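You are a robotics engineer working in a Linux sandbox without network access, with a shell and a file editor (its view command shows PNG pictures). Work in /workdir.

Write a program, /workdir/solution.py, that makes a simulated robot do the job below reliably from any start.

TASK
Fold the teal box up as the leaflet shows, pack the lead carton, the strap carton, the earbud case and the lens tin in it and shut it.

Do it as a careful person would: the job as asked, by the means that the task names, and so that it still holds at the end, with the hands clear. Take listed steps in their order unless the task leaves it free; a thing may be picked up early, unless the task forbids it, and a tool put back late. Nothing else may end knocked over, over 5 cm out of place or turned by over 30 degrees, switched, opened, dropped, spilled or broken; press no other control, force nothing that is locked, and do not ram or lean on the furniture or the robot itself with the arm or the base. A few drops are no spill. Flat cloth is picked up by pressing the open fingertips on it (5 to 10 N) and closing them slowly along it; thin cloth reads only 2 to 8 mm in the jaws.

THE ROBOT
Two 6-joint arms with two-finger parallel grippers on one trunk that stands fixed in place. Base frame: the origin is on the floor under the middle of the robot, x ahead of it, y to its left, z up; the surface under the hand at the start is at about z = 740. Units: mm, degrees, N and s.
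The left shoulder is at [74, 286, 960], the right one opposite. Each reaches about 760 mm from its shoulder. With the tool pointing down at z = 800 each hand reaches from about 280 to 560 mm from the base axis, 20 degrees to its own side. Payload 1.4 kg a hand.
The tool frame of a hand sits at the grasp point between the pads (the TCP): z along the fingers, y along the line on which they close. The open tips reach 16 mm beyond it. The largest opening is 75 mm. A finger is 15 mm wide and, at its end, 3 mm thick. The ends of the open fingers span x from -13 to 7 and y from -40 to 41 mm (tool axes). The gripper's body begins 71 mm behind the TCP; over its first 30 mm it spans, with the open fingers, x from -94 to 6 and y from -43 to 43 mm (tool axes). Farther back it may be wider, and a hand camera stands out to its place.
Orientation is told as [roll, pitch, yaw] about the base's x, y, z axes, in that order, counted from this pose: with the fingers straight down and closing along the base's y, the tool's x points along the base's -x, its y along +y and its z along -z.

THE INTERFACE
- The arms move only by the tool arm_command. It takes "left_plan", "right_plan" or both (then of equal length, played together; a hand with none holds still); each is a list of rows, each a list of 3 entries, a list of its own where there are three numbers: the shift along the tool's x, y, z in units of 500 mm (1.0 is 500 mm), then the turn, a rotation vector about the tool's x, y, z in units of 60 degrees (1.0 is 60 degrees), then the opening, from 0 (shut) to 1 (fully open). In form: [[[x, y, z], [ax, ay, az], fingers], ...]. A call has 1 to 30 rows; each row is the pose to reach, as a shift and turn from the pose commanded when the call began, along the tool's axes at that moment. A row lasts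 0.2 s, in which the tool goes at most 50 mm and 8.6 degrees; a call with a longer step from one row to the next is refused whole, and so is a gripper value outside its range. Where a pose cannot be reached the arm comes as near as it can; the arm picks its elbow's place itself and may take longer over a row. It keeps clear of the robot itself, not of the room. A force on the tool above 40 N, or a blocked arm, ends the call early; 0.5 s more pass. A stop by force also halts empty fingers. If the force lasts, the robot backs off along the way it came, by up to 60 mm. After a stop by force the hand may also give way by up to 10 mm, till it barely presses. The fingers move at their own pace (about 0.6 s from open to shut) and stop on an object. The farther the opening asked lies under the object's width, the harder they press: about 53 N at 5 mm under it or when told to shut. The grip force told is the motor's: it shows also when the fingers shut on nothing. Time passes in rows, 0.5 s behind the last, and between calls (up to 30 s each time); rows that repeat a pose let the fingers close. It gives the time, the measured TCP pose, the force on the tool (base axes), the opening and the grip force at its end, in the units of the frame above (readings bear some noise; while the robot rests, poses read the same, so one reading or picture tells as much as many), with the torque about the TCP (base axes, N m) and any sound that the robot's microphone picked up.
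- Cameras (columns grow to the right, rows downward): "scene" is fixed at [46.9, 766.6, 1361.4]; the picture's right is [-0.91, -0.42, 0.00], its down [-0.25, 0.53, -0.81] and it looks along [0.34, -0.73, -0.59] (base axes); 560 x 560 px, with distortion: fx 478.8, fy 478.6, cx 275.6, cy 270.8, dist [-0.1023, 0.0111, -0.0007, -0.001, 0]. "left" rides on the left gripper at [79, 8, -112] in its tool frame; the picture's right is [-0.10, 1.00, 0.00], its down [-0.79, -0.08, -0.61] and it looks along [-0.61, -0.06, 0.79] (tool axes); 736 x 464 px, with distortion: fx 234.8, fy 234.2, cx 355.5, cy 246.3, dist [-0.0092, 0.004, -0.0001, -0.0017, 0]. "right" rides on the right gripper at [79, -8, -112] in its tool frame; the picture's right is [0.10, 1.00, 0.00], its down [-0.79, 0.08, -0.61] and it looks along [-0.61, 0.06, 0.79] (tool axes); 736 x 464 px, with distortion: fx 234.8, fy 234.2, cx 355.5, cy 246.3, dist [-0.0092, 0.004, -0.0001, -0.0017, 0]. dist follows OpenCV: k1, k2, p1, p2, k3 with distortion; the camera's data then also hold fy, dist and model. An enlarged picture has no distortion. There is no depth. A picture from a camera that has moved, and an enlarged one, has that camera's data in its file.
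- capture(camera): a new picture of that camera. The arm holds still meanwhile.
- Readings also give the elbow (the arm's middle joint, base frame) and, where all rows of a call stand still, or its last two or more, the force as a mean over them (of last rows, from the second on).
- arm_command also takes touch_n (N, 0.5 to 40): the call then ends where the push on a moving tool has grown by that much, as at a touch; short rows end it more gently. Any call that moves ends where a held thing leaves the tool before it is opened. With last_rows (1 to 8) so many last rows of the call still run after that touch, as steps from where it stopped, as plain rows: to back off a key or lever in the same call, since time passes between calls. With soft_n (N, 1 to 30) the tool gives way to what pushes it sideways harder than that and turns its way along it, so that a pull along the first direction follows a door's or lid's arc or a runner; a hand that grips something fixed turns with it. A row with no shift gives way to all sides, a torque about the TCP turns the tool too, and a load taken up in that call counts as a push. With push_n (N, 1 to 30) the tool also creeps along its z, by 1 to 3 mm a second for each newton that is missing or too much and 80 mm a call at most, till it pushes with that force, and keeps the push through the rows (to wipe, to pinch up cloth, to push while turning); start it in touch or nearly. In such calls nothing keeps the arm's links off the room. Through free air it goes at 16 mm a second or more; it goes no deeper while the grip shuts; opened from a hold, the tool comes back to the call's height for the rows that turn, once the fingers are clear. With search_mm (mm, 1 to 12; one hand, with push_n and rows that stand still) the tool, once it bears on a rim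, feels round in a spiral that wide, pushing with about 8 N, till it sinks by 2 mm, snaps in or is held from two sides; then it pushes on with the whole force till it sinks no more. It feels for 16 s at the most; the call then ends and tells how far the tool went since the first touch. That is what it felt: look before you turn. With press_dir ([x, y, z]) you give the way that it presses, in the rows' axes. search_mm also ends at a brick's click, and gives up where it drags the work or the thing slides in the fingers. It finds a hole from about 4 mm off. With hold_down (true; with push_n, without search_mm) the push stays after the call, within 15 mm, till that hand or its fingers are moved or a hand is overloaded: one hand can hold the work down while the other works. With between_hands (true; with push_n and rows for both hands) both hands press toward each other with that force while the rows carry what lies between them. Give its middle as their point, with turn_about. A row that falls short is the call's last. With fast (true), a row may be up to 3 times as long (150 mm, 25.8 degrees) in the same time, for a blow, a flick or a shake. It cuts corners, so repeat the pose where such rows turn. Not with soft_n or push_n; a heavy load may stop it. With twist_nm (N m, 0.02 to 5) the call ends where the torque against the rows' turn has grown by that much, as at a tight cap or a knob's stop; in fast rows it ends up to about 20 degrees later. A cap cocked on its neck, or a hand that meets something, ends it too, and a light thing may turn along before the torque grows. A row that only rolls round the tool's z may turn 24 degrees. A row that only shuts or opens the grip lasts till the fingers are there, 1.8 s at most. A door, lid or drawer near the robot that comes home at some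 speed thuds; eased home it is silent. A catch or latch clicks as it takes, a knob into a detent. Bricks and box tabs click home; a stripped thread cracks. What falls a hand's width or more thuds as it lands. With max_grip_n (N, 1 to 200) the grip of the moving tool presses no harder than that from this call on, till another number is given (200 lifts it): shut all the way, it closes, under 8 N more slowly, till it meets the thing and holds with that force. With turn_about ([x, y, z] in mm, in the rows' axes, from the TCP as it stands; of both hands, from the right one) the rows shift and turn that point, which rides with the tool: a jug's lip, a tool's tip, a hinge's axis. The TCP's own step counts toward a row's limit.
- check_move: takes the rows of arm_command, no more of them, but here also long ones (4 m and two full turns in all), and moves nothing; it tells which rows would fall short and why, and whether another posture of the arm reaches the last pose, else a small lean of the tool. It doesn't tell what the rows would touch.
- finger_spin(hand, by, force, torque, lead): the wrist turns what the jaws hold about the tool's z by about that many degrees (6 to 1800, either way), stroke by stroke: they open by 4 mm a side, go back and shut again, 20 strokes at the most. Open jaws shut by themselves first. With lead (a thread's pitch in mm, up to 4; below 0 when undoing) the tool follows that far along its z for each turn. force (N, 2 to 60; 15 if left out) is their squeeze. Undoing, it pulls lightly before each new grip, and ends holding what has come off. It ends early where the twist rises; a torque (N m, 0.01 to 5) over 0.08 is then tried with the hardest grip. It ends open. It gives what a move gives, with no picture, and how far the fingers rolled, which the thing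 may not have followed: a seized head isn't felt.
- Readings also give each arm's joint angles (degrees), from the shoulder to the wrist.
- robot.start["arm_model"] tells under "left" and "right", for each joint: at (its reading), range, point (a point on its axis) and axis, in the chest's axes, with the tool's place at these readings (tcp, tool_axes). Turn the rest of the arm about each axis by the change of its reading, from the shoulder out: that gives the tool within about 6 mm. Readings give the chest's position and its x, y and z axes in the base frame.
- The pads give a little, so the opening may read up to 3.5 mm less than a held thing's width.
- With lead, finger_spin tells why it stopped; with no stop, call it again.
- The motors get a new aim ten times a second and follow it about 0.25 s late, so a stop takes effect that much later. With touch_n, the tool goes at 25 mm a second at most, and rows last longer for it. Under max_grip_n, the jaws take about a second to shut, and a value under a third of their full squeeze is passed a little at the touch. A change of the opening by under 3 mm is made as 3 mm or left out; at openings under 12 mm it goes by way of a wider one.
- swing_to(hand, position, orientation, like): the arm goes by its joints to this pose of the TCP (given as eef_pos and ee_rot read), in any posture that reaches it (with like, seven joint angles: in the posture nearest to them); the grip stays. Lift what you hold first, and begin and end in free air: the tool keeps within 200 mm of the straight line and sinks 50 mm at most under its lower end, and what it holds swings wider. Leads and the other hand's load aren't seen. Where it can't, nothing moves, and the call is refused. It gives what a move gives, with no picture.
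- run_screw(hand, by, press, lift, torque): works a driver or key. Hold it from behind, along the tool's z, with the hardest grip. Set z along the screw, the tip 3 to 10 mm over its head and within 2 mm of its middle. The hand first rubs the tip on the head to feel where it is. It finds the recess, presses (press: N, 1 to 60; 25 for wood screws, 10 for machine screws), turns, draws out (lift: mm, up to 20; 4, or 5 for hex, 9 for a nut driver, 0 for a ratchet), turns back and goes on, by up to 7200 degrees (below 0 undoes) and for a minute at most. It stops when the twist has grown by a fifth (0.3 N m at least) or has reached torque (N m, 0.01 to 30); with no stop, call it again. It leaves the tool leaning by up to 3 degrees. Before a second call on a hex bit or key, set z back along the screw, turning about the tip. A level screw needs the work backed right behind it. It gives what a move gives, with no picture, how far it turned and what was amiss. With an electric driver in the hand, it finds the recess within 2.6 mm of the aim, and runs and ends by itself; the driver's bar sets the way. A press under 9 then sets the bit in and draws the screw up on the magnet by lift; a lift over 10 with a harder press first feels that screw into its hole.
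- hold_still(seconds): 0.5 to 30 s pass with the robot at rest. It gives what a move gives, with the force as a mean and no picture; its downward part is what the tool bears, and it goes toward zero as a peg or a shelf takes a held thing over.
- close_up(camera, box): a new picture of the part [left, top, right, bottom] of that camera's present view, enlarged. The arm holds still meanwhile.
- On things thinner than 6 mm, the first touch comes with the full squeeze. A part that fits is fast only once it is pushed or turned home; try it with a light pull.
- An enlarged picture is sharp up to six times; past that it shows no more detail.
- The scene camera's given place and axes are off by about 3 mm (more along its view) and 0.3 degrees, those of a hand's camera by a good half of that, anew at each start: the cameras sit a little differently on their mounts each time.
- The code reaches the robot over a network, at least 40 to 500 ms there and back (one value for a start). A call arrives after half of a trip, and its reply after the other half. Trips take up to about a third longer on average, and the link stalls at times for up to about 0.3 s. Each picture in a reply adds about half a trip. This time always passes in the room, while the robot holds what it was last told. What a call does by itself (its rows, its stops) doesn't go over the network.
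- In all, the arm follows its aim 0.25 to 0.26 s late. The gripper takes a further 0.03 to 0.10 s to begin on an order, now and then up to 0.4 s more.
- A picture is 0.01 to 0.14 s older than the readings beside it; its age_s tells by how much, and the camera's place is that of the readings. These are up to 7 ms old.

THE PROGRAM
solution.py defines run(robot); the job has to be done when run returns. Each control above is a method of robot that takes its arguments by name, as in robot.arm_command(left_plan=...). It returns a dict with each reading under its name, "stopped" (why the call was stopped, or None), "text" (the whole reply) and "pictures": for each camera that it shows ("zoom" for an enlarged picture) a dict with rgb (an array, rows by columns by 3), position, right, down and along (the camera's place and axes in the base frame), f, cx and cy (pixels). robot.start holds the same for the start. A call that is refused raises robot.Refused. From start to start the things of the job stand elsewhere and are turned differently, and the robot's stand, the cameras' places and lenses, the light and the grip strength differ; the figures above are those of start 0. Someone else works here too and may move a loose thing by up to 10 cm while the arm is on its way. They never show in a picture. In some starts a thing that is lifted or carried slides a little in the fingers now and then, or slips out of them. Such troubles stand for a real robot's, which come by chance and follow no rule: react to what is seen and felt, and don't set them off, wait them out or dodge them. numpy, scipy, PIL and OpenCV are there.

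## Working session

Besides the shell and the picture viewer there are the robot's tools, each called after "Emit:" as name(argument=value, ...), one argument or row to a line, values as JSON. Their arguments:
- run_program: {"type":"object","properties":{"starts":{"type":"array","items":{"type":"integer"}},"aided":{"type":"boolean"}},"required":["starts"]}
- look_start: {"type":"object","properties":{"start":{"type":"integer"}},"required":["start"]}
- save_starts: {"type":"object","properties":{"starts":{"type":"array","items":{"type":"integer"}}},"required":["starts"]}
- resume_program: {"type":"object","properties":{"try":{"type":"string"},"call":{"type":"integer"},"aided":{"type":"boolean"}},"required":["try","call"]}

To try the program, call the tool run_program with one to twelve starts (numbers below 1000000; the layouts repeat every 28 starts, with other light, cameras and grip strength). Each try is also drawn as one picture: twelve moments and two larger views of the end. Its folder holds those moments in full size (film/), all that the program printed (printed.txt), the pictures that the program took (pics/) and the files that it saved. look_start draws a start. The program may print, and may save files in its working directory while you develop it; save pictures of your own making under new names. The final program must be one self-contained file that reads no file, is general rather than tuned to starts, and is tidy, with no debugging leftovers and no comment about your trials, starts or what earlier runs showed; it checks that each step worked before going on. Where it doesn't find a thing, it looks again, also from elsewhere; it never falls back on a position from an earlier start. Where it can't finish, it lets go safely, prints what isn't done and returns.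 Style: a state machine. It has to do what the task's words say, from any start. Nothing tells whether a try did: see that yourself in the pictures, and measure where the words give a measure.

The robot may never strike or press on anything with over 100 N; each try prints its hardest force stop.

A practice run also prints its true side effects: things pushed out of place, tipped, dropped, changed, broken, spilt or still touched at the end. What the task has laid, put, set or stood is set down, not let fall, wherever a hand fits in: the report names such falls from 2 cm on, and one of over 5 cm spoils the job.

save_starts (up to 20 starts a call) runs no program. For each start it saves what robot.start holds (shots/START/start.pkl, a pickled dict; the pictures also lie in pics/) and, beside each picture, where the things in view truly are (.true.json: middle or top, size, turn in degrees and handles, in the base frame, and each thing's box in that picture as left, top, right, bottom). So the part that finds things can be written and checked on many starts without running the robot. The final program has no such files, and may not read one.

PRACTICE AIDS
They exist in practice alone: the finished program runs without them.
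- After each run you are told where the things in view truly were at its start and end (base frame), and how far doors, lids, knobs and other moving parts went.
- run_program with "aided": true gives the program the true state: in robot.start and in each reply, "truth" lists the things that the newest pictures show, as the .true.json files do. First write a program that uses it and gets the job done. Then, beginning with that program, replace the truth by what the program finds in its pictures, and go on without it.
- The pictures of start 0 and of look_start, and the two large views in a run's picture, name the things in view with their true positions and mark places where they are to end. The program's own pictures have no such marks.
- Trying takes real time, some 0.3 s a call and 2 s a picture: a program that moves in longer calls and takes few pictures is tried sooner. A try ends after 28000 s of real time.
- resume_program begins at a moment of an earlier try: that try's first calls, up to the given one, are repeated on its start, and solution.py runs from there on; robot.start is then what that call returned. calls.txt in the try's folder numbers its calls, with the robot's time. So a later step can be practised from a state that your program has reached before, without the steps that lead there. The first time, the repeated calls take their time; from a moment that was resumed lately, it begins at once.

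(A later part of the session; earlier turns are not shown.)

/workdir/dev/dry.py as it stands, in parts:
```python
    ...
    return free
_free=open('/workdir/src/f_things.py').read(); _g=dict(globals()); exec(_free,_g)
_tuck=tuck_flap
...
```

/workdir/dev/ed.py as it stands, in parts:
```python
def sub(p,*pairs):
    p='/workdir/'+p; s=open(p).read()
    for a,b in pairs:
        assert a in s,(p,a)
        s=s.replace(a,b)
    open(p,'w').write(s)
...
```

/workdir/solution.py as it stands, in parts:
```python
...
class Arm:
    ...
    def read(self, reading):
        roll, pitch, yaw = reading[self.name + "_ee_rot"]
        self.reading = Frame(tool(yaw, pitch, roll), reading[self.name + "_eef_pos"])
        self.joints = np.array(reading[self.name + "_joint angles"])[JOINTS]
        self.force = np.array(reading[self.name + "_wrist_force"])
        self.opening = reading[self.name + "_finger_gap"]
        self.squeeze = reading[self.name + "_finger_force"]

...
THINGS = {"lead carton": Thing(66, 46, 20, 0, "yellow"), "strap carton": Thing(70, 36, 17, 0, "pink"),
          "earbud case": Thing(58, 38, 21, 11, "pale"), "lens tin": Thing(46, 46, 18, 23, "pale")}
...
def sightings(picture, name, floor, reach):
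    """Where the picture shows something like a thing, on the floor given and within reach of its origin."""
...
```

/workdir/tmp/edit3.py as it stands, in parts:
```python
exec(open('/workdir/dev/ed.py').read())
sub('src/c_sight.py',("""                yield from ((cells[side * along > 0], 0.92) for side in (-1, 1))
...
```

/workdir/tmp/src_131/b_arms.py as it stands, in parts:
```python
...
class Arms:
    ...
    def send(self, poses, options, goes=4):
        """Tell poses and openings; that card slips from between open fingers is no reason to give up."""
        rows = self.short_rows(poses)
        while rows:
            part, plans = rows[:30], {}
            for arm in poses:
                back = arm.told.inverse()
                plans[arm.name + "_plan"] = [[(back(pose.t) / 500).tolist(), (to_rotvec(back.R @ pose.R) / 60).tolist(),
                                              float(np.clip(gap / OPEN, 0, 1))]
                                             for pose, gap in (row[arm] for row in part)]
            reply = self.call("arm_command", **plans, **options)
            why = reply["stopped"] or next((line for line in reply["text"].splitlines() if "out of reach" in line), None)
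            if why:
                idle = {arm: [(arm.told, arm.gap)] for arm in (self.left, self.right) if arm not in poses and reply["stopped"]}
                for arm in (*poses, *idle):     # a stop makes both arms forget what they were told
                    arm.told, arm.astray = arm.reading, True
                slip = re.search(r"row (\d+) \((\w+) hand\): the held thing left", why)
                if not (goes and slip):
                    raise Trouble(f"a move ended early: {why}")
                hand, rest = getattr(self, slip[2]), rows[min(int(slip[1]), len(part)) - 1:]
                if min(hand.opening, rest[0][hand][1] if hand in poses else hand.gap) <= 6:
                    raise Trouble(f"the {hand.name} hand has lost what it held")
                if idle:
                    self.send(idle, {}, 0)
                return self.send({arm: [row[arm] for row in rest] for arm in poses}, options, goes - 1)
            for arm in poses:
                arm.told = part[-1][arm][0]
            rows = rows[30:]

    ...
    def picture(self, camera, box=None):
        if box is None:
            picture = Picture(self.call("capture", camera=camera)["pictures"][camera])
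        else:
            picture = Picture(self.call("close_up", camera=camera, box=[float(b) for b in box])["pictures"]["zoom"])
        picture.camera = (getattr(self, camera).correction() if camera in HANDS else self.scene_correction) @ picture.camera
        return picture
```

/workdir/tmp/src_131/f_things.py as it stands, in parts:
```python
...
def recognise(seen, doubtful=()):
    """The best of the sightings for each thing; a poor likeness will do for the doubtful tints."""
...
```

```bash
cd /workdir && sed -n 1,150p runs/131_start115/calls.txt | awk '{printf "%s:%s:%s ", $1,$2,$4} END{print ""}' | sed 's/arm_command/a/g; s/capture/CAP/g; s/close_up/ZOOM/g'; cat dev/pics.py; sed -n 1,200p src/e_folds.py
```

```text
1:6.3:a 2:12.9:a 3:14.3:a 4:14.4:CAP 5:14.9:ZOOM 6:20.5:a 7:20.8:CAP 8:24.1:a 9:24.2:CAP 10:27.6:a 11:27.7:CAP 12:30.1:a 13:30.2:CAP 14:36.4:a 15:36.5:CAP 16:43.5:a 17:45.4:a 18:50.6:a 19:50.7:CAP 20:54.1:a 21:54.2:CAP 22:56.6:a 23:56.7:CAP 24:59.0:a 25:59.0:CAP 26:63.2:a 27:63.3:CAP 28:70.3:a 29:71.9:a 30:72.0:CAP 31:72.5:ZOOM 32:73.7:CAP 33:74.4:ZOOM 34:75.1:CAP 35:75.4:ZOOM 36:75.9:ZOOM 37:84.0:a 38:85.2:a 39:85.3:CAP 40:86.6:a 41:87.7:a 42:87.8:CAP 43:89.8:a 44:92.6:a 45:94.1:a 46:99.0:a 47:100.0:a 48:101.0:a 49:102.7:a 50:104.7:a 51:106.6:a 52:107.9:a 53:113.9:a 54:114.0:ZOOM 55:121.8:a 56:123.0:a 57:123.1:CAP 58:124.4:a 59:125.4:a 60:125.5:CAP 61:127.5:a 62:128.5:a 63:130.3:a 64:131.8:a 65:134.2:a 66:135.2:a 67:136.2:a 68:137.9:a 69:139.1:a 70:140.9:a 71:142.2:a 72:148.0:a 73:148.1:ZOOM 74:156.5:a 75:157.8:a 76:157.8:CAP 77:159.1:a 78:160.1:a 79:160.2:CAP 80:162.0:a 81:163.5:a 82:165.1:a 83:172.0:a 84:172.8:swing_to 85:173.8:a 86:174.6:swing_to 87:174.7:CAP 88:175.2:ZOOM 89:196.5:a 90:197.3:a 91:197.4:CAP 92:221.3:a 93:226.3:ZOOM 94:235.1:a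 95:235.9:a 96:236.0:CAP 97:243.9:a 98:251.0:a 99:252.2:a 100:253.4:a 101:253.5:CAP 102:254.9:a 103:255.0:CAP 104:257.1:a 105:258.1:a 106:259.9:a 107:261.3:a 108:265.2:a 109:266.2:a 110:267.4:a 111:269.0:a 112:270.5:a 113:272.3:a 114:273.5:a 115:280.1:a 116:280.3:ZOOM 117:289.2:a 118:290.5:a 119:291.7:a 120:291.8:CAP 121:293.5:a 122:294.6:a 123:296.8:a 124:297.6:a 125:299.0:a 126:301.5:a 127:302.5:a 128:310.0:a 129:313.9:a 130:320.5:hold_still 131:322.7:a 132:324.6:a 133:326.5:a 134:326.6:CAP 135:329.2:a 136:330.0:a 137:331.2:a 138:331.3:CAP 139:332.9:a 140:334.1:a 141:336.3:a 142:337.1:a 143:338.6:a 144:341.0:a 145:342.0:a 146:349.1:a 147:353.4:a 148:360.0:hold_still 149:362.3:a 150:364.1:a 
"""python3 dev/pics.py run start first last [step] : contact sheet of the program's own pictures"""
import sys,glob,cv2,numpy as np,os
d=f'/workdir/runs/{int(sys.argv[1]):03d}_start{sys.argv[2]}/pics/'; fs=sorted(f for f in os.listdir(d) if f.endswith('png') and not f.startswith('000'))
fs=[f for f in fs if int(sys.argv[3])<=int(f.split('_')[0])<=int(sys.argv[4])][::int(sys.argv[5]) if len(sys.argv)>5 else 1]
H=int(os.environ.get('H',390)); ims=[]
for f in fs[:12]:
    im=((cv2.imread(d+f)/255.)**.8*255).astype(np.uint8); im=cv2.resize(im,(int(im.shape[1]*H/im.shape[0]),H),interpolation=cv2.INTER_AREA); cv2.putText(im,f,(4,16),0,.55,(0,255,255),2); ims.append(im)
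rows=[[]]
for im in ims:
    if sum(i.shape[1] for i in rows[-1])+im.shape[1]>1600: rows.append([])
    rows[-1].append(im)
rows=[np.hstack(r) for r in rows]; W=max(r.shape[1] for r in rows)
cv2.imwrite('/workdir/tmp/a.png',np.vstack([np.pad(r,((0,0),(0,W-r.shape[1]),(0,0))) for r in rows])); print(len(fs))


# -------------------------------------------------------------------- folds

NEAR = -U               # the box's side that faces the robot while it is folded

STANDS = 76.0           # angle from which a side wall or an ear counts as folded
WING_IN = 82.0          # the same for a wing
EAR = (-80, 120)        # the angles at which an ear may be found

# Where the box stands for each step (x, y, turn), for a table's edge at each x of EDGES.
EDGES = (210, 300, 350)
STANCES = {
    "left side": ((390, 160, 30), (469, 160, 30), (507, 160, 40)),
    "right side": ((380, 160, 30), (385, 160, 30), (444, 160, 40)),
    "back ears": ((375, 130, -5), (378, 130, -5), (408, 135, -3)),
    "left front ear": ((376, 25, -15), (380, 25, -15), (400, 10, -16)),
    "right front ear": ((380, 14, -7), (380, 14, -7), (398, -20, -10)),
    "front": ((380, 14, -7), (380, 14, -7), (402, 10, -7)),
    "lid": ((420, -40, 0),) * 3,
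    "left wing": ((502, -58, 13),) * 3,
    "right wing": ((440, -30, 32),) * 3,
}
BLANK_STANCES = list(STANCES)[:6]       # in these the front wall still lies on the table
BLANK = np.concatenate(card_outlines(dict.fromkeys(HINGES, 0.0)))


def stance(bench, name):
    return Frame.on_table(*(np.interp(bench.edge, EDGES, values) for values in zip(*STANCES[name])))


def short_of_leaflet(bench, pose):
    """The pose, drawn towards the robot till the flat blank keeps off the back of the table."""
    limit = max(595, bench.edge + 355, bench.box(BLANK)[:, 0].max())
    return Frame(t=-U * max(pose(BLANK)[:, 0].max() - limit, 0)) @ pose


def set_up(bench, name):
    """Make room, and bring the box to where a step needs it, by a side wall that stands."""
    goal = stance(bench, name)

    def way(option):
        grip = side_grip(*option)
        held, off = grip.at(), grip.at(back=55)
        return [off, held, *bench.on_the_way(held, goal)[::-1], bench.on_the_way(off, goal)[-1]]

    def side_grip(wall, lean, side):
        return Grip(bench, wall, PANELS[wall].hinge + PANELS[wall].outward * 36, PANELS[wall].outward, V * side, lean)

    clear_way(bench)
    for _ in range(3):
        distance, angle = apart(bench.box, goal)
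        if distance < 13 and angle < 4:
            return
        walls = [wall for wall in ("left side", "right side") if bench.angles[wall] > STANDS - 6]
        grip = side_grip(*bench.choose(bench.left, way, product(walls, (10, 20, 0, 30), (1, -1))))
        grasp(bench, bench.left, grip)
        bench.carry(bench.left, goal)
        let_go(bench, bench.left, grip, {})
        bench.locate()
    raise Trouble("the box does not come to its place")


def pointing_at(spot, leans, distance):
    """Views of a spot on the box, the best first."""
    return [drawn_back(At(spot, leaning(side, lean), 0.0), distance) for side in (NEAR, V, -NEAR, -V) for lean in leans]


def from_above(name):
    spot = PANELS[name].hinge
    return pointing_at(vec(np.sign(spot[0]) * 85, spot[1], 30), (5, 0, 15, 25, -10), 130)


class Grip:
    """A hold on a panel by its two faces, given as it would be on the flat blank."""

    def __init__(self, bench, name, spot, come_from, camera_side, lean):
        self.bench, self.name = bench, name
        z = -come_from * cos(lean) - camera_side * sin(lean)
        x = camera_side * cos(lean) - come_from * sin(lean)
        self.frame = Frame(np.array([x, np.cross(z, x), z]).T, vec(*spot[:2], CARD / 2))

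    def at(self, angles={}, gap=0.0, push=ZERO, back=0.0):
        """The way point for these angles of the hinges, drawn back along the fingers."""
        frame = self.bench.panel(self.name, **angles) @ self.frame
        return At(frame(-W * back), frame.R, gap, push)

    def ready(self, angles={}, back=0.0):
        """The way point for open fingers about the panel as it stands, with the hand turned as for these angles."""
        return drawn_back(self.at(angles, 44.0)._replace(tip=self.at().tip), back)


class Flap:
    """A panel that lies on the table, with the place on its free edge where a hand takes it."""

    def __init__(self, hinges, edge, camera_side):
        self.hinges, self.name, self.camera_side = hinges, list(hinges)[-1], camera_side   # hinges: shares of a bend
        root = PANELS[list(hinges)[0]]
        self.edge, self.out, self.axis = vec(*edge[:2], 0), root.outward, root.axis
        self.length = (self.edge - root.hinge) @ self.out

    def bent(self, angle):
        return {name: angle * share for name, share in self.hinges.items()}

    def angle(self, bench):
        return sum(bench.angles[name] for name in self.hinges)

    def edge_at(self, bench, angle):
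        return bench.panel(self.name, **self.bent(angle))(self.edge)

    def measure(self, bench, arm, low, high):
        others = self.angle(bench) - bench.angles[self.name]
        bench.look(arm, {self.name: (low - others, high - others)})
        bench.angles.update(self.bent(self.angle(bench)))


def pinch_up(bench, arm, flap, steepest):
    """Raise a flap's edge: one fingertip holds the card down, the other takes the edge up."""
    length, out = flap.length, flap.out
    wide = min(OPEN, length + 23)

    def outer(roll, gap, height=0.0, force=0.0, share=1.0):
        at = finger(flap.edge + out * 7 + W * (height + 6 * sin(lean)),
                    turn(flap.axis, roll) @ leaning(flap.camera_side, lean), out, gap, -W * force)
        return at._replace(lever=at.lever * share)

    def inner(roll, force, gap=length - 8, share=1.0):
        tip = flap.edge - out * (span - 7) + W * (CARD + 6 * sin(lean) + 3 * sin(max(roll, 0)))
        at = finger(tip, turn(flap.axis, roll) @ leaning(flap.camera_side, lean), -out, span, -W * force)
        return at._replace(gap=gap, lever=at.lever * share)

    span = length + 16
    for top, lean in product(range(steepest, 19, -4), (0, 6, 12, 18, 24)):
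        if arm.reaches(bench.box, [outer(-3, wide, 60), outer(-6, wide, force=9), inner(-2, 23), inner(top, 23)]):
            break
    else:
        raise Trouble(f"the {arm.name} hand cannot reach the edge of the {flap.name}")
    bench.travel(arm, outer(-3, wide, 60))
    bench.look(arm)
    bench.move(arm, outer(-3, wide, 9))
    bench.arms.settle(arm)
    bench.bear_down(arm, outer(-3, wide, share=0), 9)
    bench.move(arm, outer(-3, length + 7, force=9, share=0), outer(-6, length + 7, force=9),
               outer(-6, span, force=9), outer(-2, span, force=9, share=0))
    force = bench.bear_down(arm, inner(-2, 0, span, 0.7), 23)
    bench.move(arm, *[inner(-2, force, share=0.7)] * 4, inner(0, force), inner(5, force), spin=2, max_grip_n=9)
    note("squeeze", top, lean, arm.opening - length, arm.squeeze, arm.force)
    span = arm.opening
    if span > length - 4:
        bench.move(arm, inner(7, force), inner(top, force), spin=2, max_grip_n=15)
        note("rolled", arm.opening - length, arm.squeeze, arm.force)
        bench.wait()
        bench.move(arm, inner(top * KEPT, force), spin=4)
    bench.move(arm, At(gap=wide, push=-W * 8), At(push=ZERO), max_grip_n=200)
    bench.move(arm, At(bench.tip(arm) + out * 8 + W * 25), outer(0, wide, 70))
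    bench.angles.update(flap.bent(top * KEPT))
    flap.measure(bench, arm, 0, 50)


def take(bench, arm, flap, tilt, lean):
    """Close the fingers on a raised flap while rising with it, till it lies between the pads."""
    start = flap.angle(bench) - 1
    R = turn(flap.axis, -tilt) @ leaning(flap.camera_side, lean)
    down = turn(flap.axis, -tilt) @ -W
    bite = min((flap.edge_at(bench, start)[2] - 6 * sin(abs(lean)) * cos(tilt) - 0.5) / cos(tilt), 14)
    wide = min(OPEN, flap.length * cos(start + tilt) + 16)

    def at(angle, gap, force=np.interp(start + tilt, (15, 45), (13, 4)), shift=ZERO):
        tip = flap.edge_at(bench, angle) + down * bite + shift
        return finger(tip, R, flap.out, gap, -W * force)._replace(lever=ZERO)

    bench.travel(arm, at(start, wide, 0, flap.out * 6 + W * 60))
    bench.look(arm)
    bench.move(arm, at(start, wide, 0, flap.out * 6 + W * 12))
    bench.arms.settle(arm)
    way, angle = [at(start, wide, 2, flap.out * 6), at(start, wide - 10)], start
    for gap in np.arange(wide - 14, 12, -3.5):
        way.append(at(angle, gap))
        angle = max(start, np.degrees(np.arctan2(bite, gap) + np.arcsin(CARD / np.hypot(bite, gap))) - tilt)
    way += [at(min(angle + 5, 90 - tilt), 0.0)] * 3 + [at(90 - tilt, 0.0, 4)]
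    bench.misses[flap.name] += 1
    bench.move(arm, *way, speed=4)
    if arm.opening > CARD + 2:      # the fingers have stopped on the card while it was still aslant
        bench.move(arm, At(gap=arm.opening + 3), At(), *[At(gap=0.0)] * 4)
    note("taken", bite, arm.opening, arm.squeeze, arm.force)
    bench.check_grip(arm)
    bench.misses[flap.name] = 0
    bench.angles.update(flap.bent(90 - tilt))
    return Grip(bench, flap.name, flap.edge - flap.out * bite, flap.out, flap.camera_side, lean)


def grasp(bench, arm, grip, angles={}, back=55.0):
    """Come at a standing panel along the fingers, and close them on it."""
    bench.travel(arm, grip.ready(angles, back))
    bench.look(arm)
    close_on(bench, arm, grip, angles)


def close_on(bench, arm, grip, angles):
    bench.move(arm, grip.ready(angles, 42), grip.ready(angles))
```

```bash
cd /workdir && grep -n swing_to runs/131_start115/calls.txt; sed -n 150,240p runs/131_start115/calls.txt | awk '{printf "%s:%s:%s ", $1,$2,$4} END{print ""}' | sed 's/arm_command/a/g; s/capture/CAP/g; s/close_up/ZOOM/g'; ls runs/131_start115/pics | grep png | sort -n | sed -n 25,75p | tr '\n' ' '; sed -n 200,330p src/e_folds.py
```

```text
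84:84 172.8 s swing_to
86:86 174.6 s swing_to
163:163 383.9 s swing_to
168:168 396.2 s swing_to
923:923 2476.2 s swing_to
926:926 2484.4 s swing_to
150:364.1:a 151:365.9:a 152:366.0:CAP 153:368.3:a 154:369.9:a 155:371.2:a 156:371.3:CAP 157:372.8:a 158:373.8:a 159:379.7:a 160:380.9:a 161:382.3:a 162:383.1:a 163:383.9:swing_to 164:385.4:a 165:387.0:a 166:389.1:a 167:395.3:a 168:396.2:swing_to 169:396.2:CAP 170:396.5:ZOOM 171:418.8:a 172:419.6:a 173:419.7:CAP 174:442.6:a 175:448.2:ZOOM 176:459.1:a 177:460.1:a 178:460.2:CAP 179:461.7:a 180:461.8:CAP 181:466.9:a 182:468.3:a 183:469.5:a 184:475.8:a 185:475.9:ZOOM 186:486.6:a 187:487.6:a 188:487.8:CAP 189:489.2:a 190:489.3:CAP 191:495.5:a 192:496.9:a 193:498.2:a 194:503.2:a 195:503.4:ZOOM 196:514.1:a 197:514.9:a 198:516.1:a 199:516.2:CAP 200:517.4:a 201:518.4:a 202:518.5:CAP 203:520.6:a 204:521.6:a 205:523.4:a 206:524.9:a 207:528.1:a 208:529.1:a 209:530.1:a 210:531.7:a 211:533.2:a 212:535.0:a 213:536.2:a 214:542.7:a 215:542.8:ZOOM 216:549.5:a 217:550.6:a 218:550.7:CAP 219:552.3:a 220:553.3:a 221:558.1:a 222:561.2:a 223:562.2:a 224:567.6:a 225:569.9:a 226:576.5:hold_still 227:578.9:a 228:582.8:a 229:584.2:a 230:585.4:a 231:585.5:CAP 232:592.3:a 233:598.6:a 234:598.7:CAP 235:599.0:ZOOM 236:622.1:a 237:622.9:a 238:623.0:CAP 239:644.5:a 240:649.1:ZOOM 
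069_zoom.png 073_right.png 076_right.png 092_zoom.png 096_right.png 099_right.png 109_scene.png 110_zoom.png 114_left.png 117_zoom.png 121_right.png 127_right.png 129_right.png 144_zoom.png 148_left.png 164_left.png 169_left.png 184_left.png 189_left.png 203_scene.png 204_zoom.png 208_left.png 211_zoom.png 214_right.png 216_right.png 222_zoom.png 225_right.png 227_right.png 233_zoom.png 237_right.png 240_right.png 254_zoom.png 258_left.png 272_left.png 275_scene.png 276_zoom.png 279_left.png 282_zoom.png 285_left.png 295_scene.png 296_zoom.png 300_left.png 315_left.png 319_left.png 334_left.png 338_left.png 351_left.png 354_scene.png 355_zoom.png 358_left.png 361_zoom.png     bench.move(arm, grip.ready(angles, 42), grip.ready(angles))
    bench.arms.settle(arm)
    bench.move(arm, *[grip.ready(angles)._replace(gap=0.0)] * 3, grip.at(angles), speed=8)
    bench.check_grip(arm)


def let_go(bench, arm, grip, angles, back=55.0, gap=30.0):
    """Follow the card as it springs back to these angles, open, and draw back."""
    bench.angles.update(angles)
    bench.move(arm, grip.at(), grip.at(gap=gap), grip.at(gap=gap), spin=5, speed=8)
    bench.move(arm, grip.at(gap=gap, back=back))


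def get_hold_of(bench, arm, flap):
    """Raise a flap's edge till a finger can get under it, and higher if that has just failed."""
    if bench.misses[flap.name] and flap.angle(bench) < 20:
        pinch_up(bench, arm, flap, 36)
    for steepest in (36, 36, 28, 32, 28, 36):
        if flap.angle(bench) < 13:
            pinch_up(bench, arm, flap, steepest)
    if flap.angle(bench) < 10:
        raise Trouble(f"the edge of the {flap.name} does not come up")


def lay_over(bench, arm, grip, flap, hand_top, goal):
    """Fold a gripped wall inwards as far as the hand turns, then on with one finger, and come back."""
    name = flap.name
    radius = (grip.frame.t - PANELS[name].hinge) @ flap.out

    def force(angle):
        down = min(24, 6.0 * angle / (radius * (max(-cos(angle), 0) + 0.25 * sin(angle))))
        return -(W + 0.22 * flap.out) * down

    def tight(angle, share):
        return grip.at({name: angle}, push=force(angle) * share)

    def loose(angle):
        back = turn(flap.axis, angle) @ -W
        return finger(grip.at({name: angle}).tip + back * CARD / 2, grip.at({name: hand_top}).R, back, 14, force(angle))

    first = bench.angles[name]
    bench.move(arm, *[tight(a, np.interp(a, (first, 110), (0.3, 1))) for a in np.linspace(first, hand_top, 6)[1:]], spin=4)
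    bench.move(arm, *[loose(a) for a in np.linspace(hand_top + 4, goal, 5)], loose(goal), speed=3)
    bench.wait()
    bench.move(arm, *[loose(a) for a in np.linspace(goal, hand_top, 4)[1:]], *[tight(hand_top, 0.7)] * 2, speed=4)
    bench.move(arm, *[tight(a, np.interp(a, (90, hand_top), (0.1, 0.7))) for a in np.linspace(hand_top, 90, 4)[1:]], spin=5)


def side_flap(name, camera_side):
    wall = PANELS[name]
    return Flap({name: 1.0}, wall.hinge + wall.outward * wall.length + camera_side * 25, camera_side)


def ears_of(side):
    return [name for name in HINGES if PANELS[name].parent == side]


def take_options(flap, tilt, lean):
    """Way points that stand for those of taking a flap."""
    R = turn(flap.axis, -tilt) @ leaning(flap.camera_side, lean)
    return [At(flap.edge - flap.out * 25, R, push=-W * 13), At(flap.edge - flap.out * 25 + W * 70, R)]


def turning(bench):
    """The poses through which the blank goes, anticlockwise, till its lid points to the left."""
    yaws = np.linspace(bench.box.yaw % 360, 348, 9)[1:] if abs(bench.box.yaw) > 60 else ()
    return [short_of_leaflet(bench, Frame.on_table(max(400, bench.edge + 150), 170, yaw)) for yaw in yaws]


def turn_round(bench):
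    """Turn a blank whose lid points to the right, by the side wall that faces the robot."""
    arm, flap, poses = bench.left, side_flap("right side", -V), turning(bench)

    def way(option):
        held = Grip(bench, flap.name, flap.edge - flap.out * 10, flap.out, -V, option[1]).at({flap.name: 98})
        return take_options(flap, *option) + [bench.on_the_way(held, pose)[-1] for pose in poses]

    clear_way(bench)
    get_hold_of(bench, arm, flap)
    grip = take(bench, arm, flap, *bench.choose(arm, way, product((15, 8, 0), (0, -8, -16, 8))))
    bench.angles[flap.name] = 98
    bench.move(arm, grip.at(push=ZERO))
    for pose in poses:
        bench.carry(arm, pose)
    let_go(bench, arm, grip, {}, gap=44.0)
    bench.angles[flap.name] *= KEPT


def fold_side(bench, name):
    """Stand a side wall up."""
    arm, flap, goal = bench.left, side_flap(name, V), stance(bench, name)

    def way(option):
        hand_top, tilt, lean = option
        grip = Grip(bench, name, flap.edge - flap.out * 10, flap.out, V, lean)
        return [bench.on_the_way(grip.at({name: hand_top}), goal)[-1], *take_options(flap, tilt, lean)]

    if name == "right side" or flap.angle(bench) > STANDS - 6:
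        set_up(bench, name)
    else:
        clear_way(bench)
        edge = np.clip(bench.box(flap.edge), (max(300, bench.edge + 30), 60, 0), (370, 205, TABLE_Z))
        bench.slide(short_of_leaflet(bench, Frame(bench.box.R, edge - bench.box.R @ flap.edge)).t)
    get_hold_of(bench, arm, flap)
    hand_top, tilt, lean = bench.choose(arm, way, product((135, 130, 125, 120), (15, 8, 0), (0, 8, 16, 24)))
    note("side", hand_top, tilt, lean)
    if flap.angle(bench) > 62:
        grip = Grip(bench, name, flap.edge - flap.out * 10, flap.out, V, lean)
        grasp(bench, arm, grip, {name: max(flap.angle(bench), 80)})
        bench.angles[name] = max(flap.angle(bench), 80)
    else:
        grip = take(bench, arm, flap, tilt, lean)
    if max(vec(*apart(bench.box, goal)) / (15, 5)) > 1:
        bench.carry(arm, goal)
    farthest = 155
    for last_round in (False, False, True):
        lay_over(bench, arm, grip, flap, hand_top, farthest)
        let_go(bench, arm, grip, {name: 88, **dict.fromkeys(ears_of(name), -20)})
        bench.look(arm, {name: (60, 104), **dict.fromkeys(ears_of(name), (-60, 10))})
        if last_round or bench.angles[name] > 84.5:
            return
        farthest += min(90 - bench.angles[name], 11)
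        close_on(bench, arm, grip, {})


def twist_plan(bench, arm, name, spot, come_from, goal, leans):
    """The grip with which the hand turns a standing panel farthest towards the goal, and its first and last angle."""
    angle, outward = bench.angles[name], PANELS[name].outward
    plans = []
    for spare, lean, ahead, camera_side in product((SPARE, STRETCHED), leans, (0, 15, 28), (outward, -outward)):
        grip = Grip(bench, name, spot, come_from, camera_side, lean)
```

```bash
cd /workdir && H=380 python3 dev/pics.py 131 115 144 211; cat > /tmp/sol_probe.py <<'EOF'
EOF
```

```text
10
```

View /workdir/tmp/a.png

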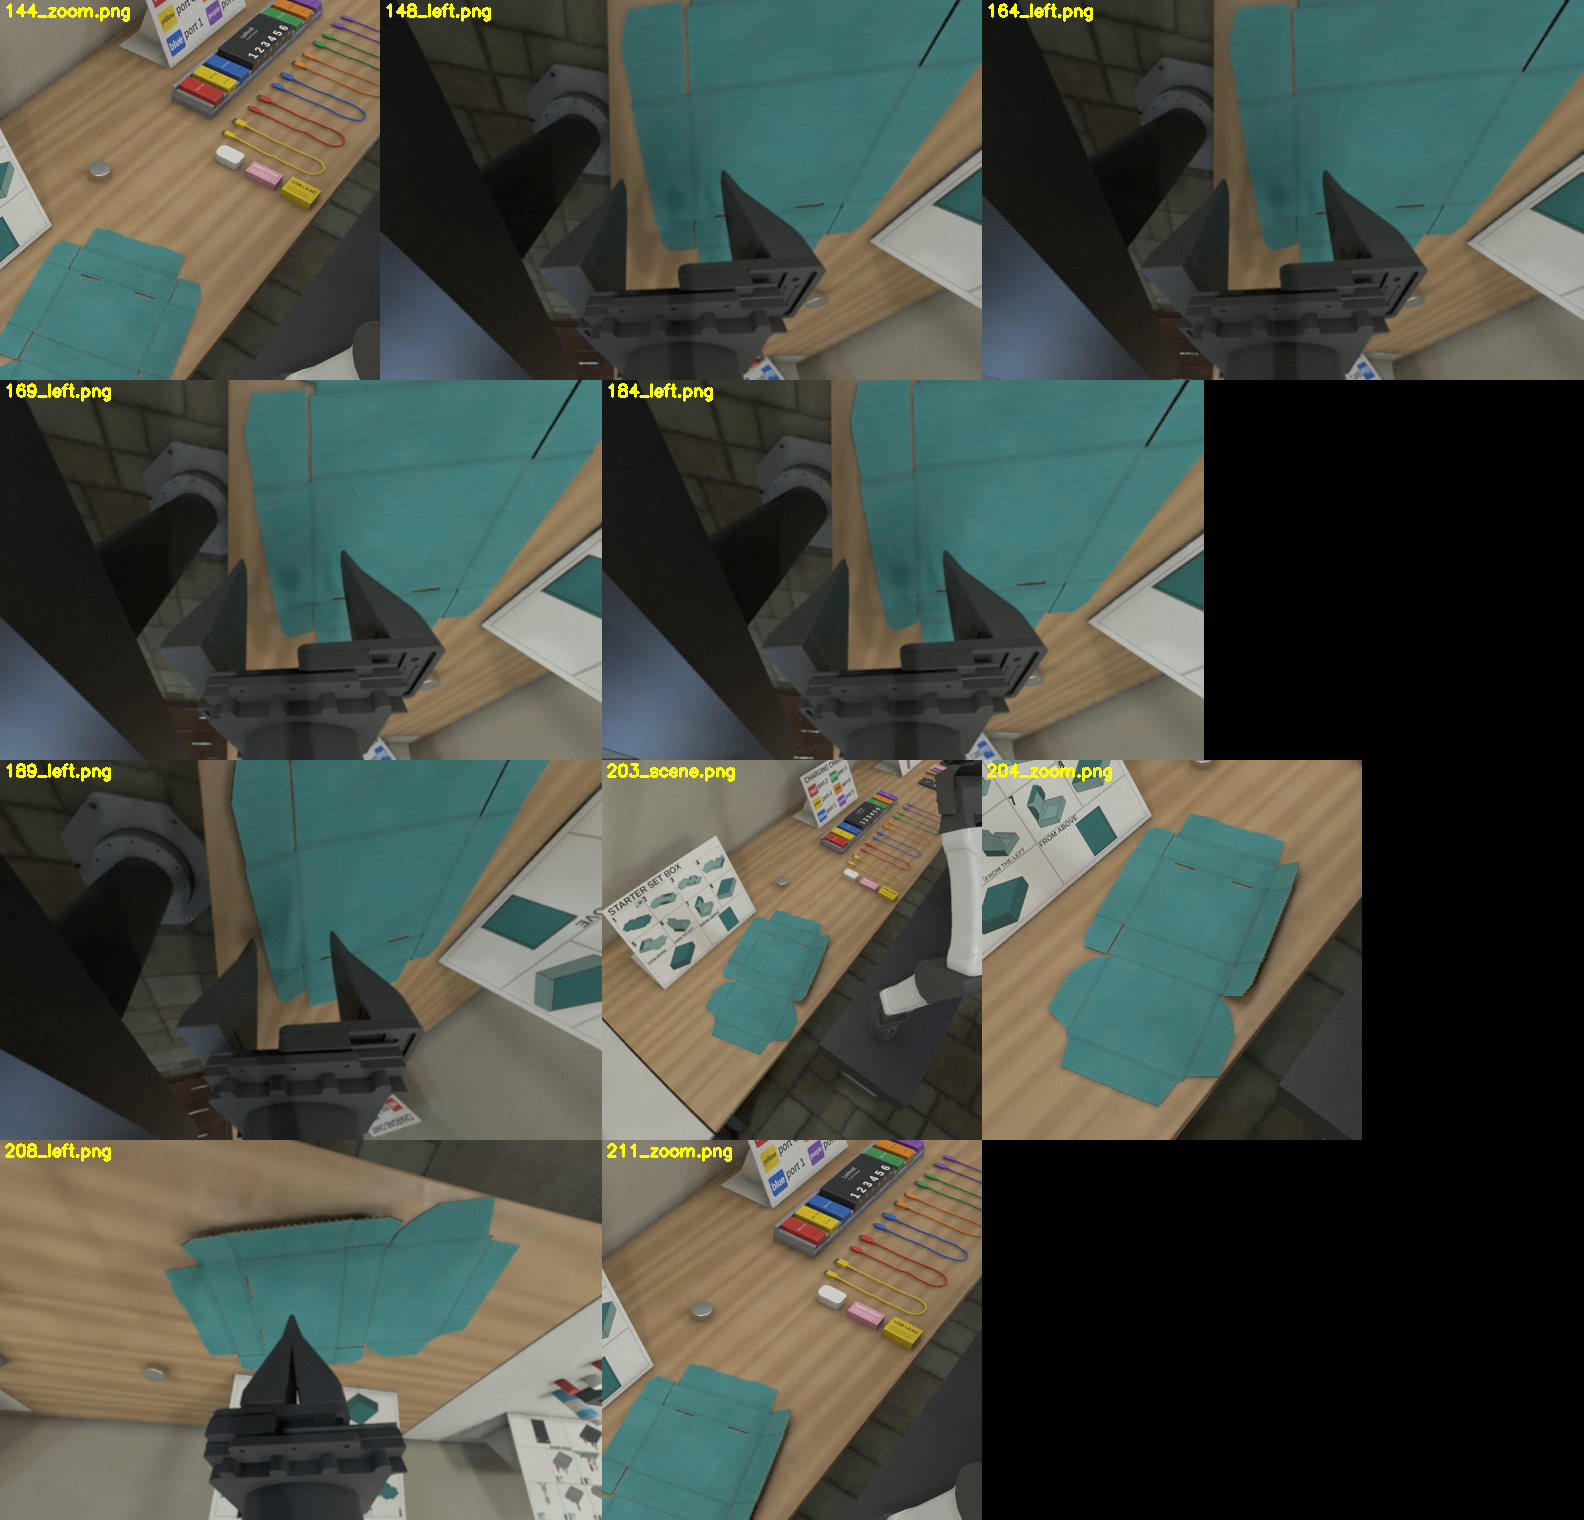

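```bash
cd /workdir && cat src/g_shut.py; sed -n 80,110p src/h_job.py; grep -n swing_to runs/131_start117/calls.txt; ls runs/131_start117/pics | grep png | sort -n | tail -60 | tr '\n' ' '
```

```text
# ----------------------------------------------------------------- shutting

POKING = turn(U, 62) @ leaning(NEAR, 15)      # the right hand, pointing at the front wall from outside
OUTLOOK = At(vec(0, -135, 100), POKING, 0.0, ZERO)
READY = 66.0                                  # the lid's angle at which its flap is pushed in over the front wall
SPREAD = 72.0


def saddle(bench, lid, push, brace=0.0, off=2.0):
    """The way point for the open left hand, with one fingertip on the lid and one behind the back wall."""
    frame = bench.panel("lid", back=90, lid=lid)
    top = frame(V * (129.7 + 50))
    slope = np.degrees(np.arcsin((79 + off - top[1]) / SPREAD))
    at = finger(top, turn(U, slope - 90) @ leaning(NEAR, 30), -V, SPREAD, frame.R[:, 2] * push - V * brace)
    return at._replace(lever=at.lever * (push - brace) / (push + brace))


def on_flap(bench, lid, flap, push=0.0, off=0.0):
    """The way point for the right hand's shut fingertips on the outside of the flap."""
    return At(bench.panel("flap", back=88, lid=lid, flap=flap)(vec(0, 272.6 + 28, -2 - off)), POKING, 0.0, V * push)


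def stop_front(bench):
    """Set the right hand's fingertips against the front wall, to keep the box from sliding."""
    bench.move(bench.right, At(vec(0, -104, 34)))
    bench.arms.settle(bench.right)
    bench.move(bench.right, At(vec(0, -81, 32)), speed=4)


def swing_lid_over(bench):
    """The left hand brings the lid over the box; returns the lid's angle that it was told."""
    arm, stop = bench.left, bench.right
    go_behind_lid(bench, 66)
    bench.travel(stop, OUTLOOK)
    bench.look(stop)
    stop_front(bench)
    back, lid = bench.angles["back"], bench.angles["lid"]
    way, counter = [], []
    for b, l, distance, slope, push in ((0, 0, 66, 22, 0), (60, 14, 60, 25, 1.5), (75, 18, 55, 28, 2.5), (90, 25, 52, 32, 2.5)):
        b, l = max(b, back), max(l, lid)
        at = behind_lid(bench, b, l, distance, slope, push)
        way.append(at._replace(push=at.push - W * 0.2 * push))
        counter.append(At(push=V * push * sin(b + l)))
    bench.arms.move(bench.box, {arm: way, stop: counter}, speed=6)
    at = saddle(bench, max(25, lid), 2.5, off=16)
    bench.move(arm, *[finger(at.tip + at.lever, at.R, -V, SPREAD * share, at.push) for share in (0.25, 0.5, 0.75, 1)], speed=5)
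    stops = [(max(l, lid), *rest) for l, *rest in ((40, 2.5, 0, 12), (50, 2.2, 0, 7), (58, 1.8, 0.5, 2))]
    bench.arms.move(bench.box, {arm: [saddle(bench, *stop) for stop in stops],
                                stop: [At(push=V * push * cos(l)) for l, push, *_ in stops]}, speed=4)
    bench.angles.update(back=88, lid=READY - 3)
    return stops[-1][0]


def set_lid(bench, told):
    """Raise or lower the lid till its flap hangs just over the front wall; returns the angle told for that."""
    for _ in range(7):
        bench.move(bench.right, At(vec(0, -114, 45), push=ZERO), OUTLOOK)
        bench.look(bench.right, {"lid": (36, 86), "flap": (42, 74)})
        miss = READY - bench.angles["lid"]
        if abs(miss) < 4.5:
            return told
        told += np.clip(0.7 * miss, -5, 7)
        stop_front(bench)
        bench.move(bench.left, saddle(bench, told, 1.8, 0.5), speed=3)
        bench.angles["lid"] += 0.7 * miss
    raise Trouble("the lid does not come to the right height")


def tuck_flap(bench, told):
    """Push the flap in over the front wall while the lid comes down; returns whether it is inside."""
    arm, holder = bench.right, bench.left
    lid, flap = bench.angles["lid"], bench.angles["flap"]
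    stops = ((lid, flap, 0), (lid + 0.5, 72, 1.5), (lid + 1, 88, 3), (max(lid + 1, 68), 104, 4.5), (73, 104, 4.5), (78, 102, 4.5))
    bench.move(arm, At(vec(0, -112, 105)), on_flap(bench, lid, flap, off=10))
    bench.arms.settle(arm)
    bench.arms.move(bench.box, {
        holder: [saddle(bench, l + told - lid, 1.8 + 0.3 * max(l - 68, 0), 0.5 + 0.7 * push) for l, _, push in stops],
        arm: [on_flap(bench, *stop) for stop in stops]}, speed=3)
    bench.arms.move(bench.box, {holder: [saddle(bench, 80 + told - lid, 4, 1)],
                                arm: [At(bench.tip(arm) + vec(0, -30, 25), push=ZERO)]}, speed=6)
    bench.move(arm, OUTLOOK)
    bench.angles.update(lid=80, flap=80)
    bench.look(arm, {"lid": (66, 98), "flap": (30, 100)})
    return bench.angles["flap"] > 74


def shut(bench):
    """Shut the lid with its flap inside the front wall, and press it home."""
    arm = bench.left
    if bench.angles["back"] + bench.angles["lid"] > 160:
        bench.hold(arm, vec(0, -10, 48), 8)
        return bench.wait()
    stand_tray(bench)
    told = swing_lid_over(bench)
    for _ in range(4):
        told = set_lid(bench, told)
        if tuck_flap(bench, told):
            break
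        stop_front(bench)
        bench.move(arm, saddle(bench, told, 1.8, 0.5), speed=3)
        bench.angles.update(lid=READY, flap=58)
    else:
        raise Trouble("the flap does not go in")
    bench.move(arm, saddle(bench, 85 + told - READY, 8, 1), saddle(bench, 90 + told - READY, 14, 1), speed=4)
    bench.wait()
    bench.move(arm, At(push=ZERO), At(bench.tip(arm) + vec(0, 40, 50)))
    bench.rise(arm, 200)
    bench.angles.update(back=88, lid=93, flap=84)
    bench.wait(3)


def carry_out(bench, name):
    """Go from state to state. Each ends with the hands clear and with a look at what it has done."""
    tries = Counter()
    while name and tries[name] < TRIES:
        tries[name] += 1
        try:
            try:
                STATES[name].action(bench)
                bench.park(bench.left, bench.right)
            except SETBACKS as trouble:
                print(f"Trouble in '{name}': {trouble}.")
                bench.let_all_go()
            bench.examine(STATES[name].ranges, STATES[name].views)
            name = following(bench, name)
        except SETBACKS as trouble:
            print(f"Trouble after '{name}': {trouble}.")
            bench.let_all_go()
    if name:
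        names = list(STATES)
        print("Not done: " + ", ".join(names[names.index(name):]) + ".")
    else:
        print("The box is folded, packed and shut.")


def run(robot):
    carry_out(Bench(robot), "find the box")
968:968 2561.1 s swing_to
973:973 2573.0 s swing_to
780_right.png 783_right.png 791_right.png 800_right.png 801_right.png 804_zoom.png 807_right.png 810_right.png 818_right.png 827_right.png 828_right.png 833_zoom.png 836_right.png 839_right.png 847_right.png 856_right.png 857_right.png 861_scene.png 862_zoom.png 865_right.png 873_right.png 881_right.png 887_right.png 893_right.png 902_scene.png 903_zoom.png 906_right.png 914_right.png 922_right.png 928_right.png 934_right.png 940_right.png 946_right.png 953_right.png 959_right.png 965_right.png 971_right.png 977_right.png 983_right.png 989_right.png 995_right.png 1001_right.png 1007_right.png 1013_right.png 1019_right.png 1034_scene.png 1035_zoom.png 1038_right.png 1040_zoom.png 1043_right.png 1052_scene.png 1053_zoom.png 1057_right.png 1070_right.png 1078_right.png 1084_right.png 1090_right.png 1100_scene.png 1101_zoom.png 1104_right.png 
```

```bash
cd /workdir && H=300 python3 dev/pics.py 131 117 906 977
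```

```text
12
```

View /workdir/tmp/a.png

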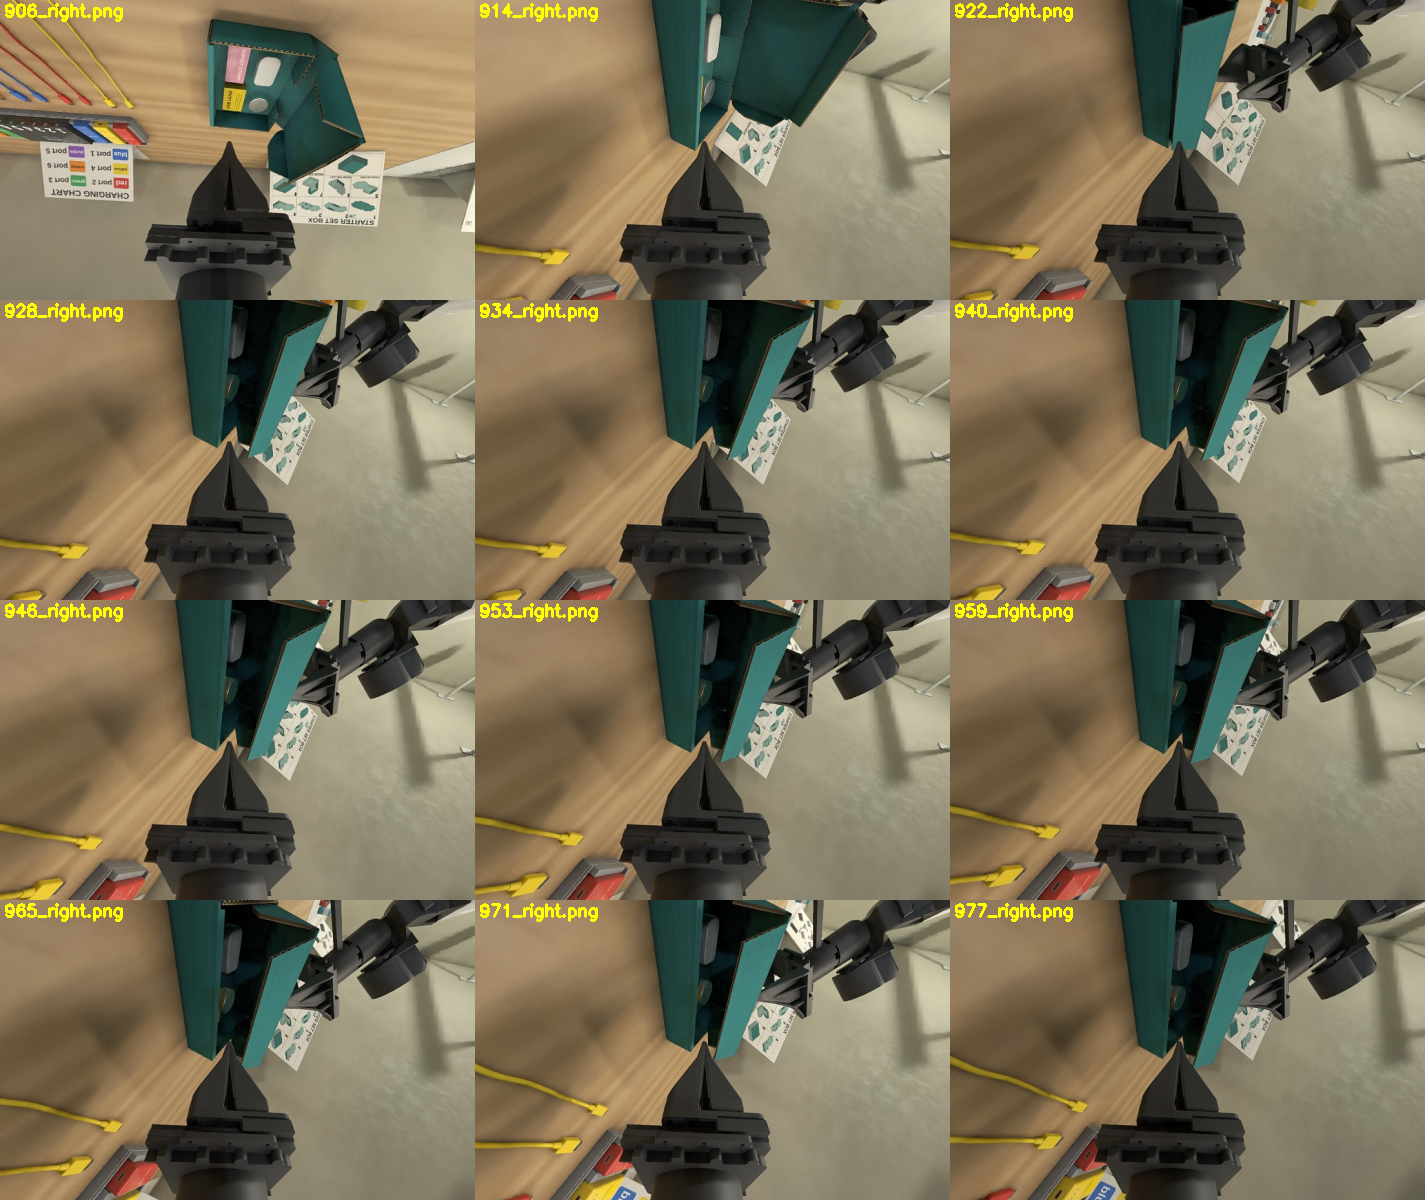

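```bash
cd /workdir && python3 dev/build.py && awk 'length>130' solution.py; cp solution.py tmp/final_132.py && rm -rf tmp/src_132 && cp -r src tmp/src_132; diff tmp/final_131.py solution.py
```

```text
undefined set()
2302 lines; longest 132 ; over 130: 1
    found = recognise([sighting for name in THINGS for sighting in sightings(picture, name, floor, (125, 110))], ("yellow", "pink"))
742a743,755
> def aligned(picture, pose, angles):
>     """The pose, turned about the camera till the box best covers the teal; that camera may point some degrees off."""
>     eye, (points, weights) = picture.camera.t, spot_checks(picture)
> 
>     def turned(*rotation):
>         return Frame.about(eye, from_rotvec(vec(*rotation))) @ pose
> 
>     def merit(*rotation):
>         return weights @ np.isfinite(card_in_the_way(panel_frames(turned(*rotation), angles), eye, points)).any(0)
> 
>     return turned(*climb(merit, ZERO, (3, 3, 3))[0])
> 
> 
1095c1108,1109
<                 fit = measure_box(self.arms.picture(arm.name), self.box, self.angles, {}, ROUGH)
---
>                 picture = self.arms.picture(arm.name)
>                 fit = measure_box(picture, aligned(picture, self.box, self.angles), self.angles, {}, ROUGH)
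```

```bash
cd /workdir && python3 - <<'EOF'
exec(open('/workdir/dev/ed.py').read())
sub('src/f_things.py',("""    found = recognise([sighting for name in THINGS for sighting in sightings(picture, name, floor, (125, 110))], ("yellow", "pink"))
""","""    seen = [sighting for name in THINGS for sighting in sightings(picture, name, floor, (125, 110))]
    found = recognise(seen, doubtful=("yellow", "pink"))
"""))
EOF
python3 dev/build.py; cp solution.py tmp/final_132.py && rm -rf tmp/src_132 && cp -r src tmp/src_132; head -60 solution.py
```

```text
undefined set()
2303 lines; longest 130 ; over 130: 0
"""Fold a mailer box from its flat blank, pack four things in it and shut it.

The job is a state machine (STATES, at the end of this file). A model of the blank's panels and creases is
fitted to the pictures; that tells where the box is, and after each state whether its fold has taken.
Lengths are in mm, angles in degrees, forces in N.
"""

import re
from collections import Counter, namedtuple
from functools import cache
from itertools import product

import cv2
import numpy as np
from scipy.ndimage import map_coordinates
from scipy.optimize import least_squares
from scipy.spatial.distance import cdist
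from scipy.spatial.transform import Rotation

TABLE_Z = 740.0
U, V, W = np.eye(3)
ZERO = np.zeros(3)
TOOL_DOWN = np.diag([-1.0, 1.0, -1.0])
HANDS = ("left", "right")


class Trouble(Exception):
    """A step cannot be done or did not work."""


SETBACKS = (Trouble, ValueError, cv2.error)     # the latter two come from pictures that make no sense


# ---------------------------------------------------------------- geometry

def vec(*values):
    return np.array(values, float)


def unit(a):
    return a / np.linalg.norm(a)


def sin(deg):
    return np.sin(np.radians(deg))


def cos(deg):
    return np.cos(np.radians(deg))


def wrap(deg, period=360.0):
    return (deg + period / 2) % period - period / 2


def from_rotvec(deg):
    return cv2.Rodrigues(np.radians(np.asarray(deg, float)))[0]


def to_rotvec(R):
```

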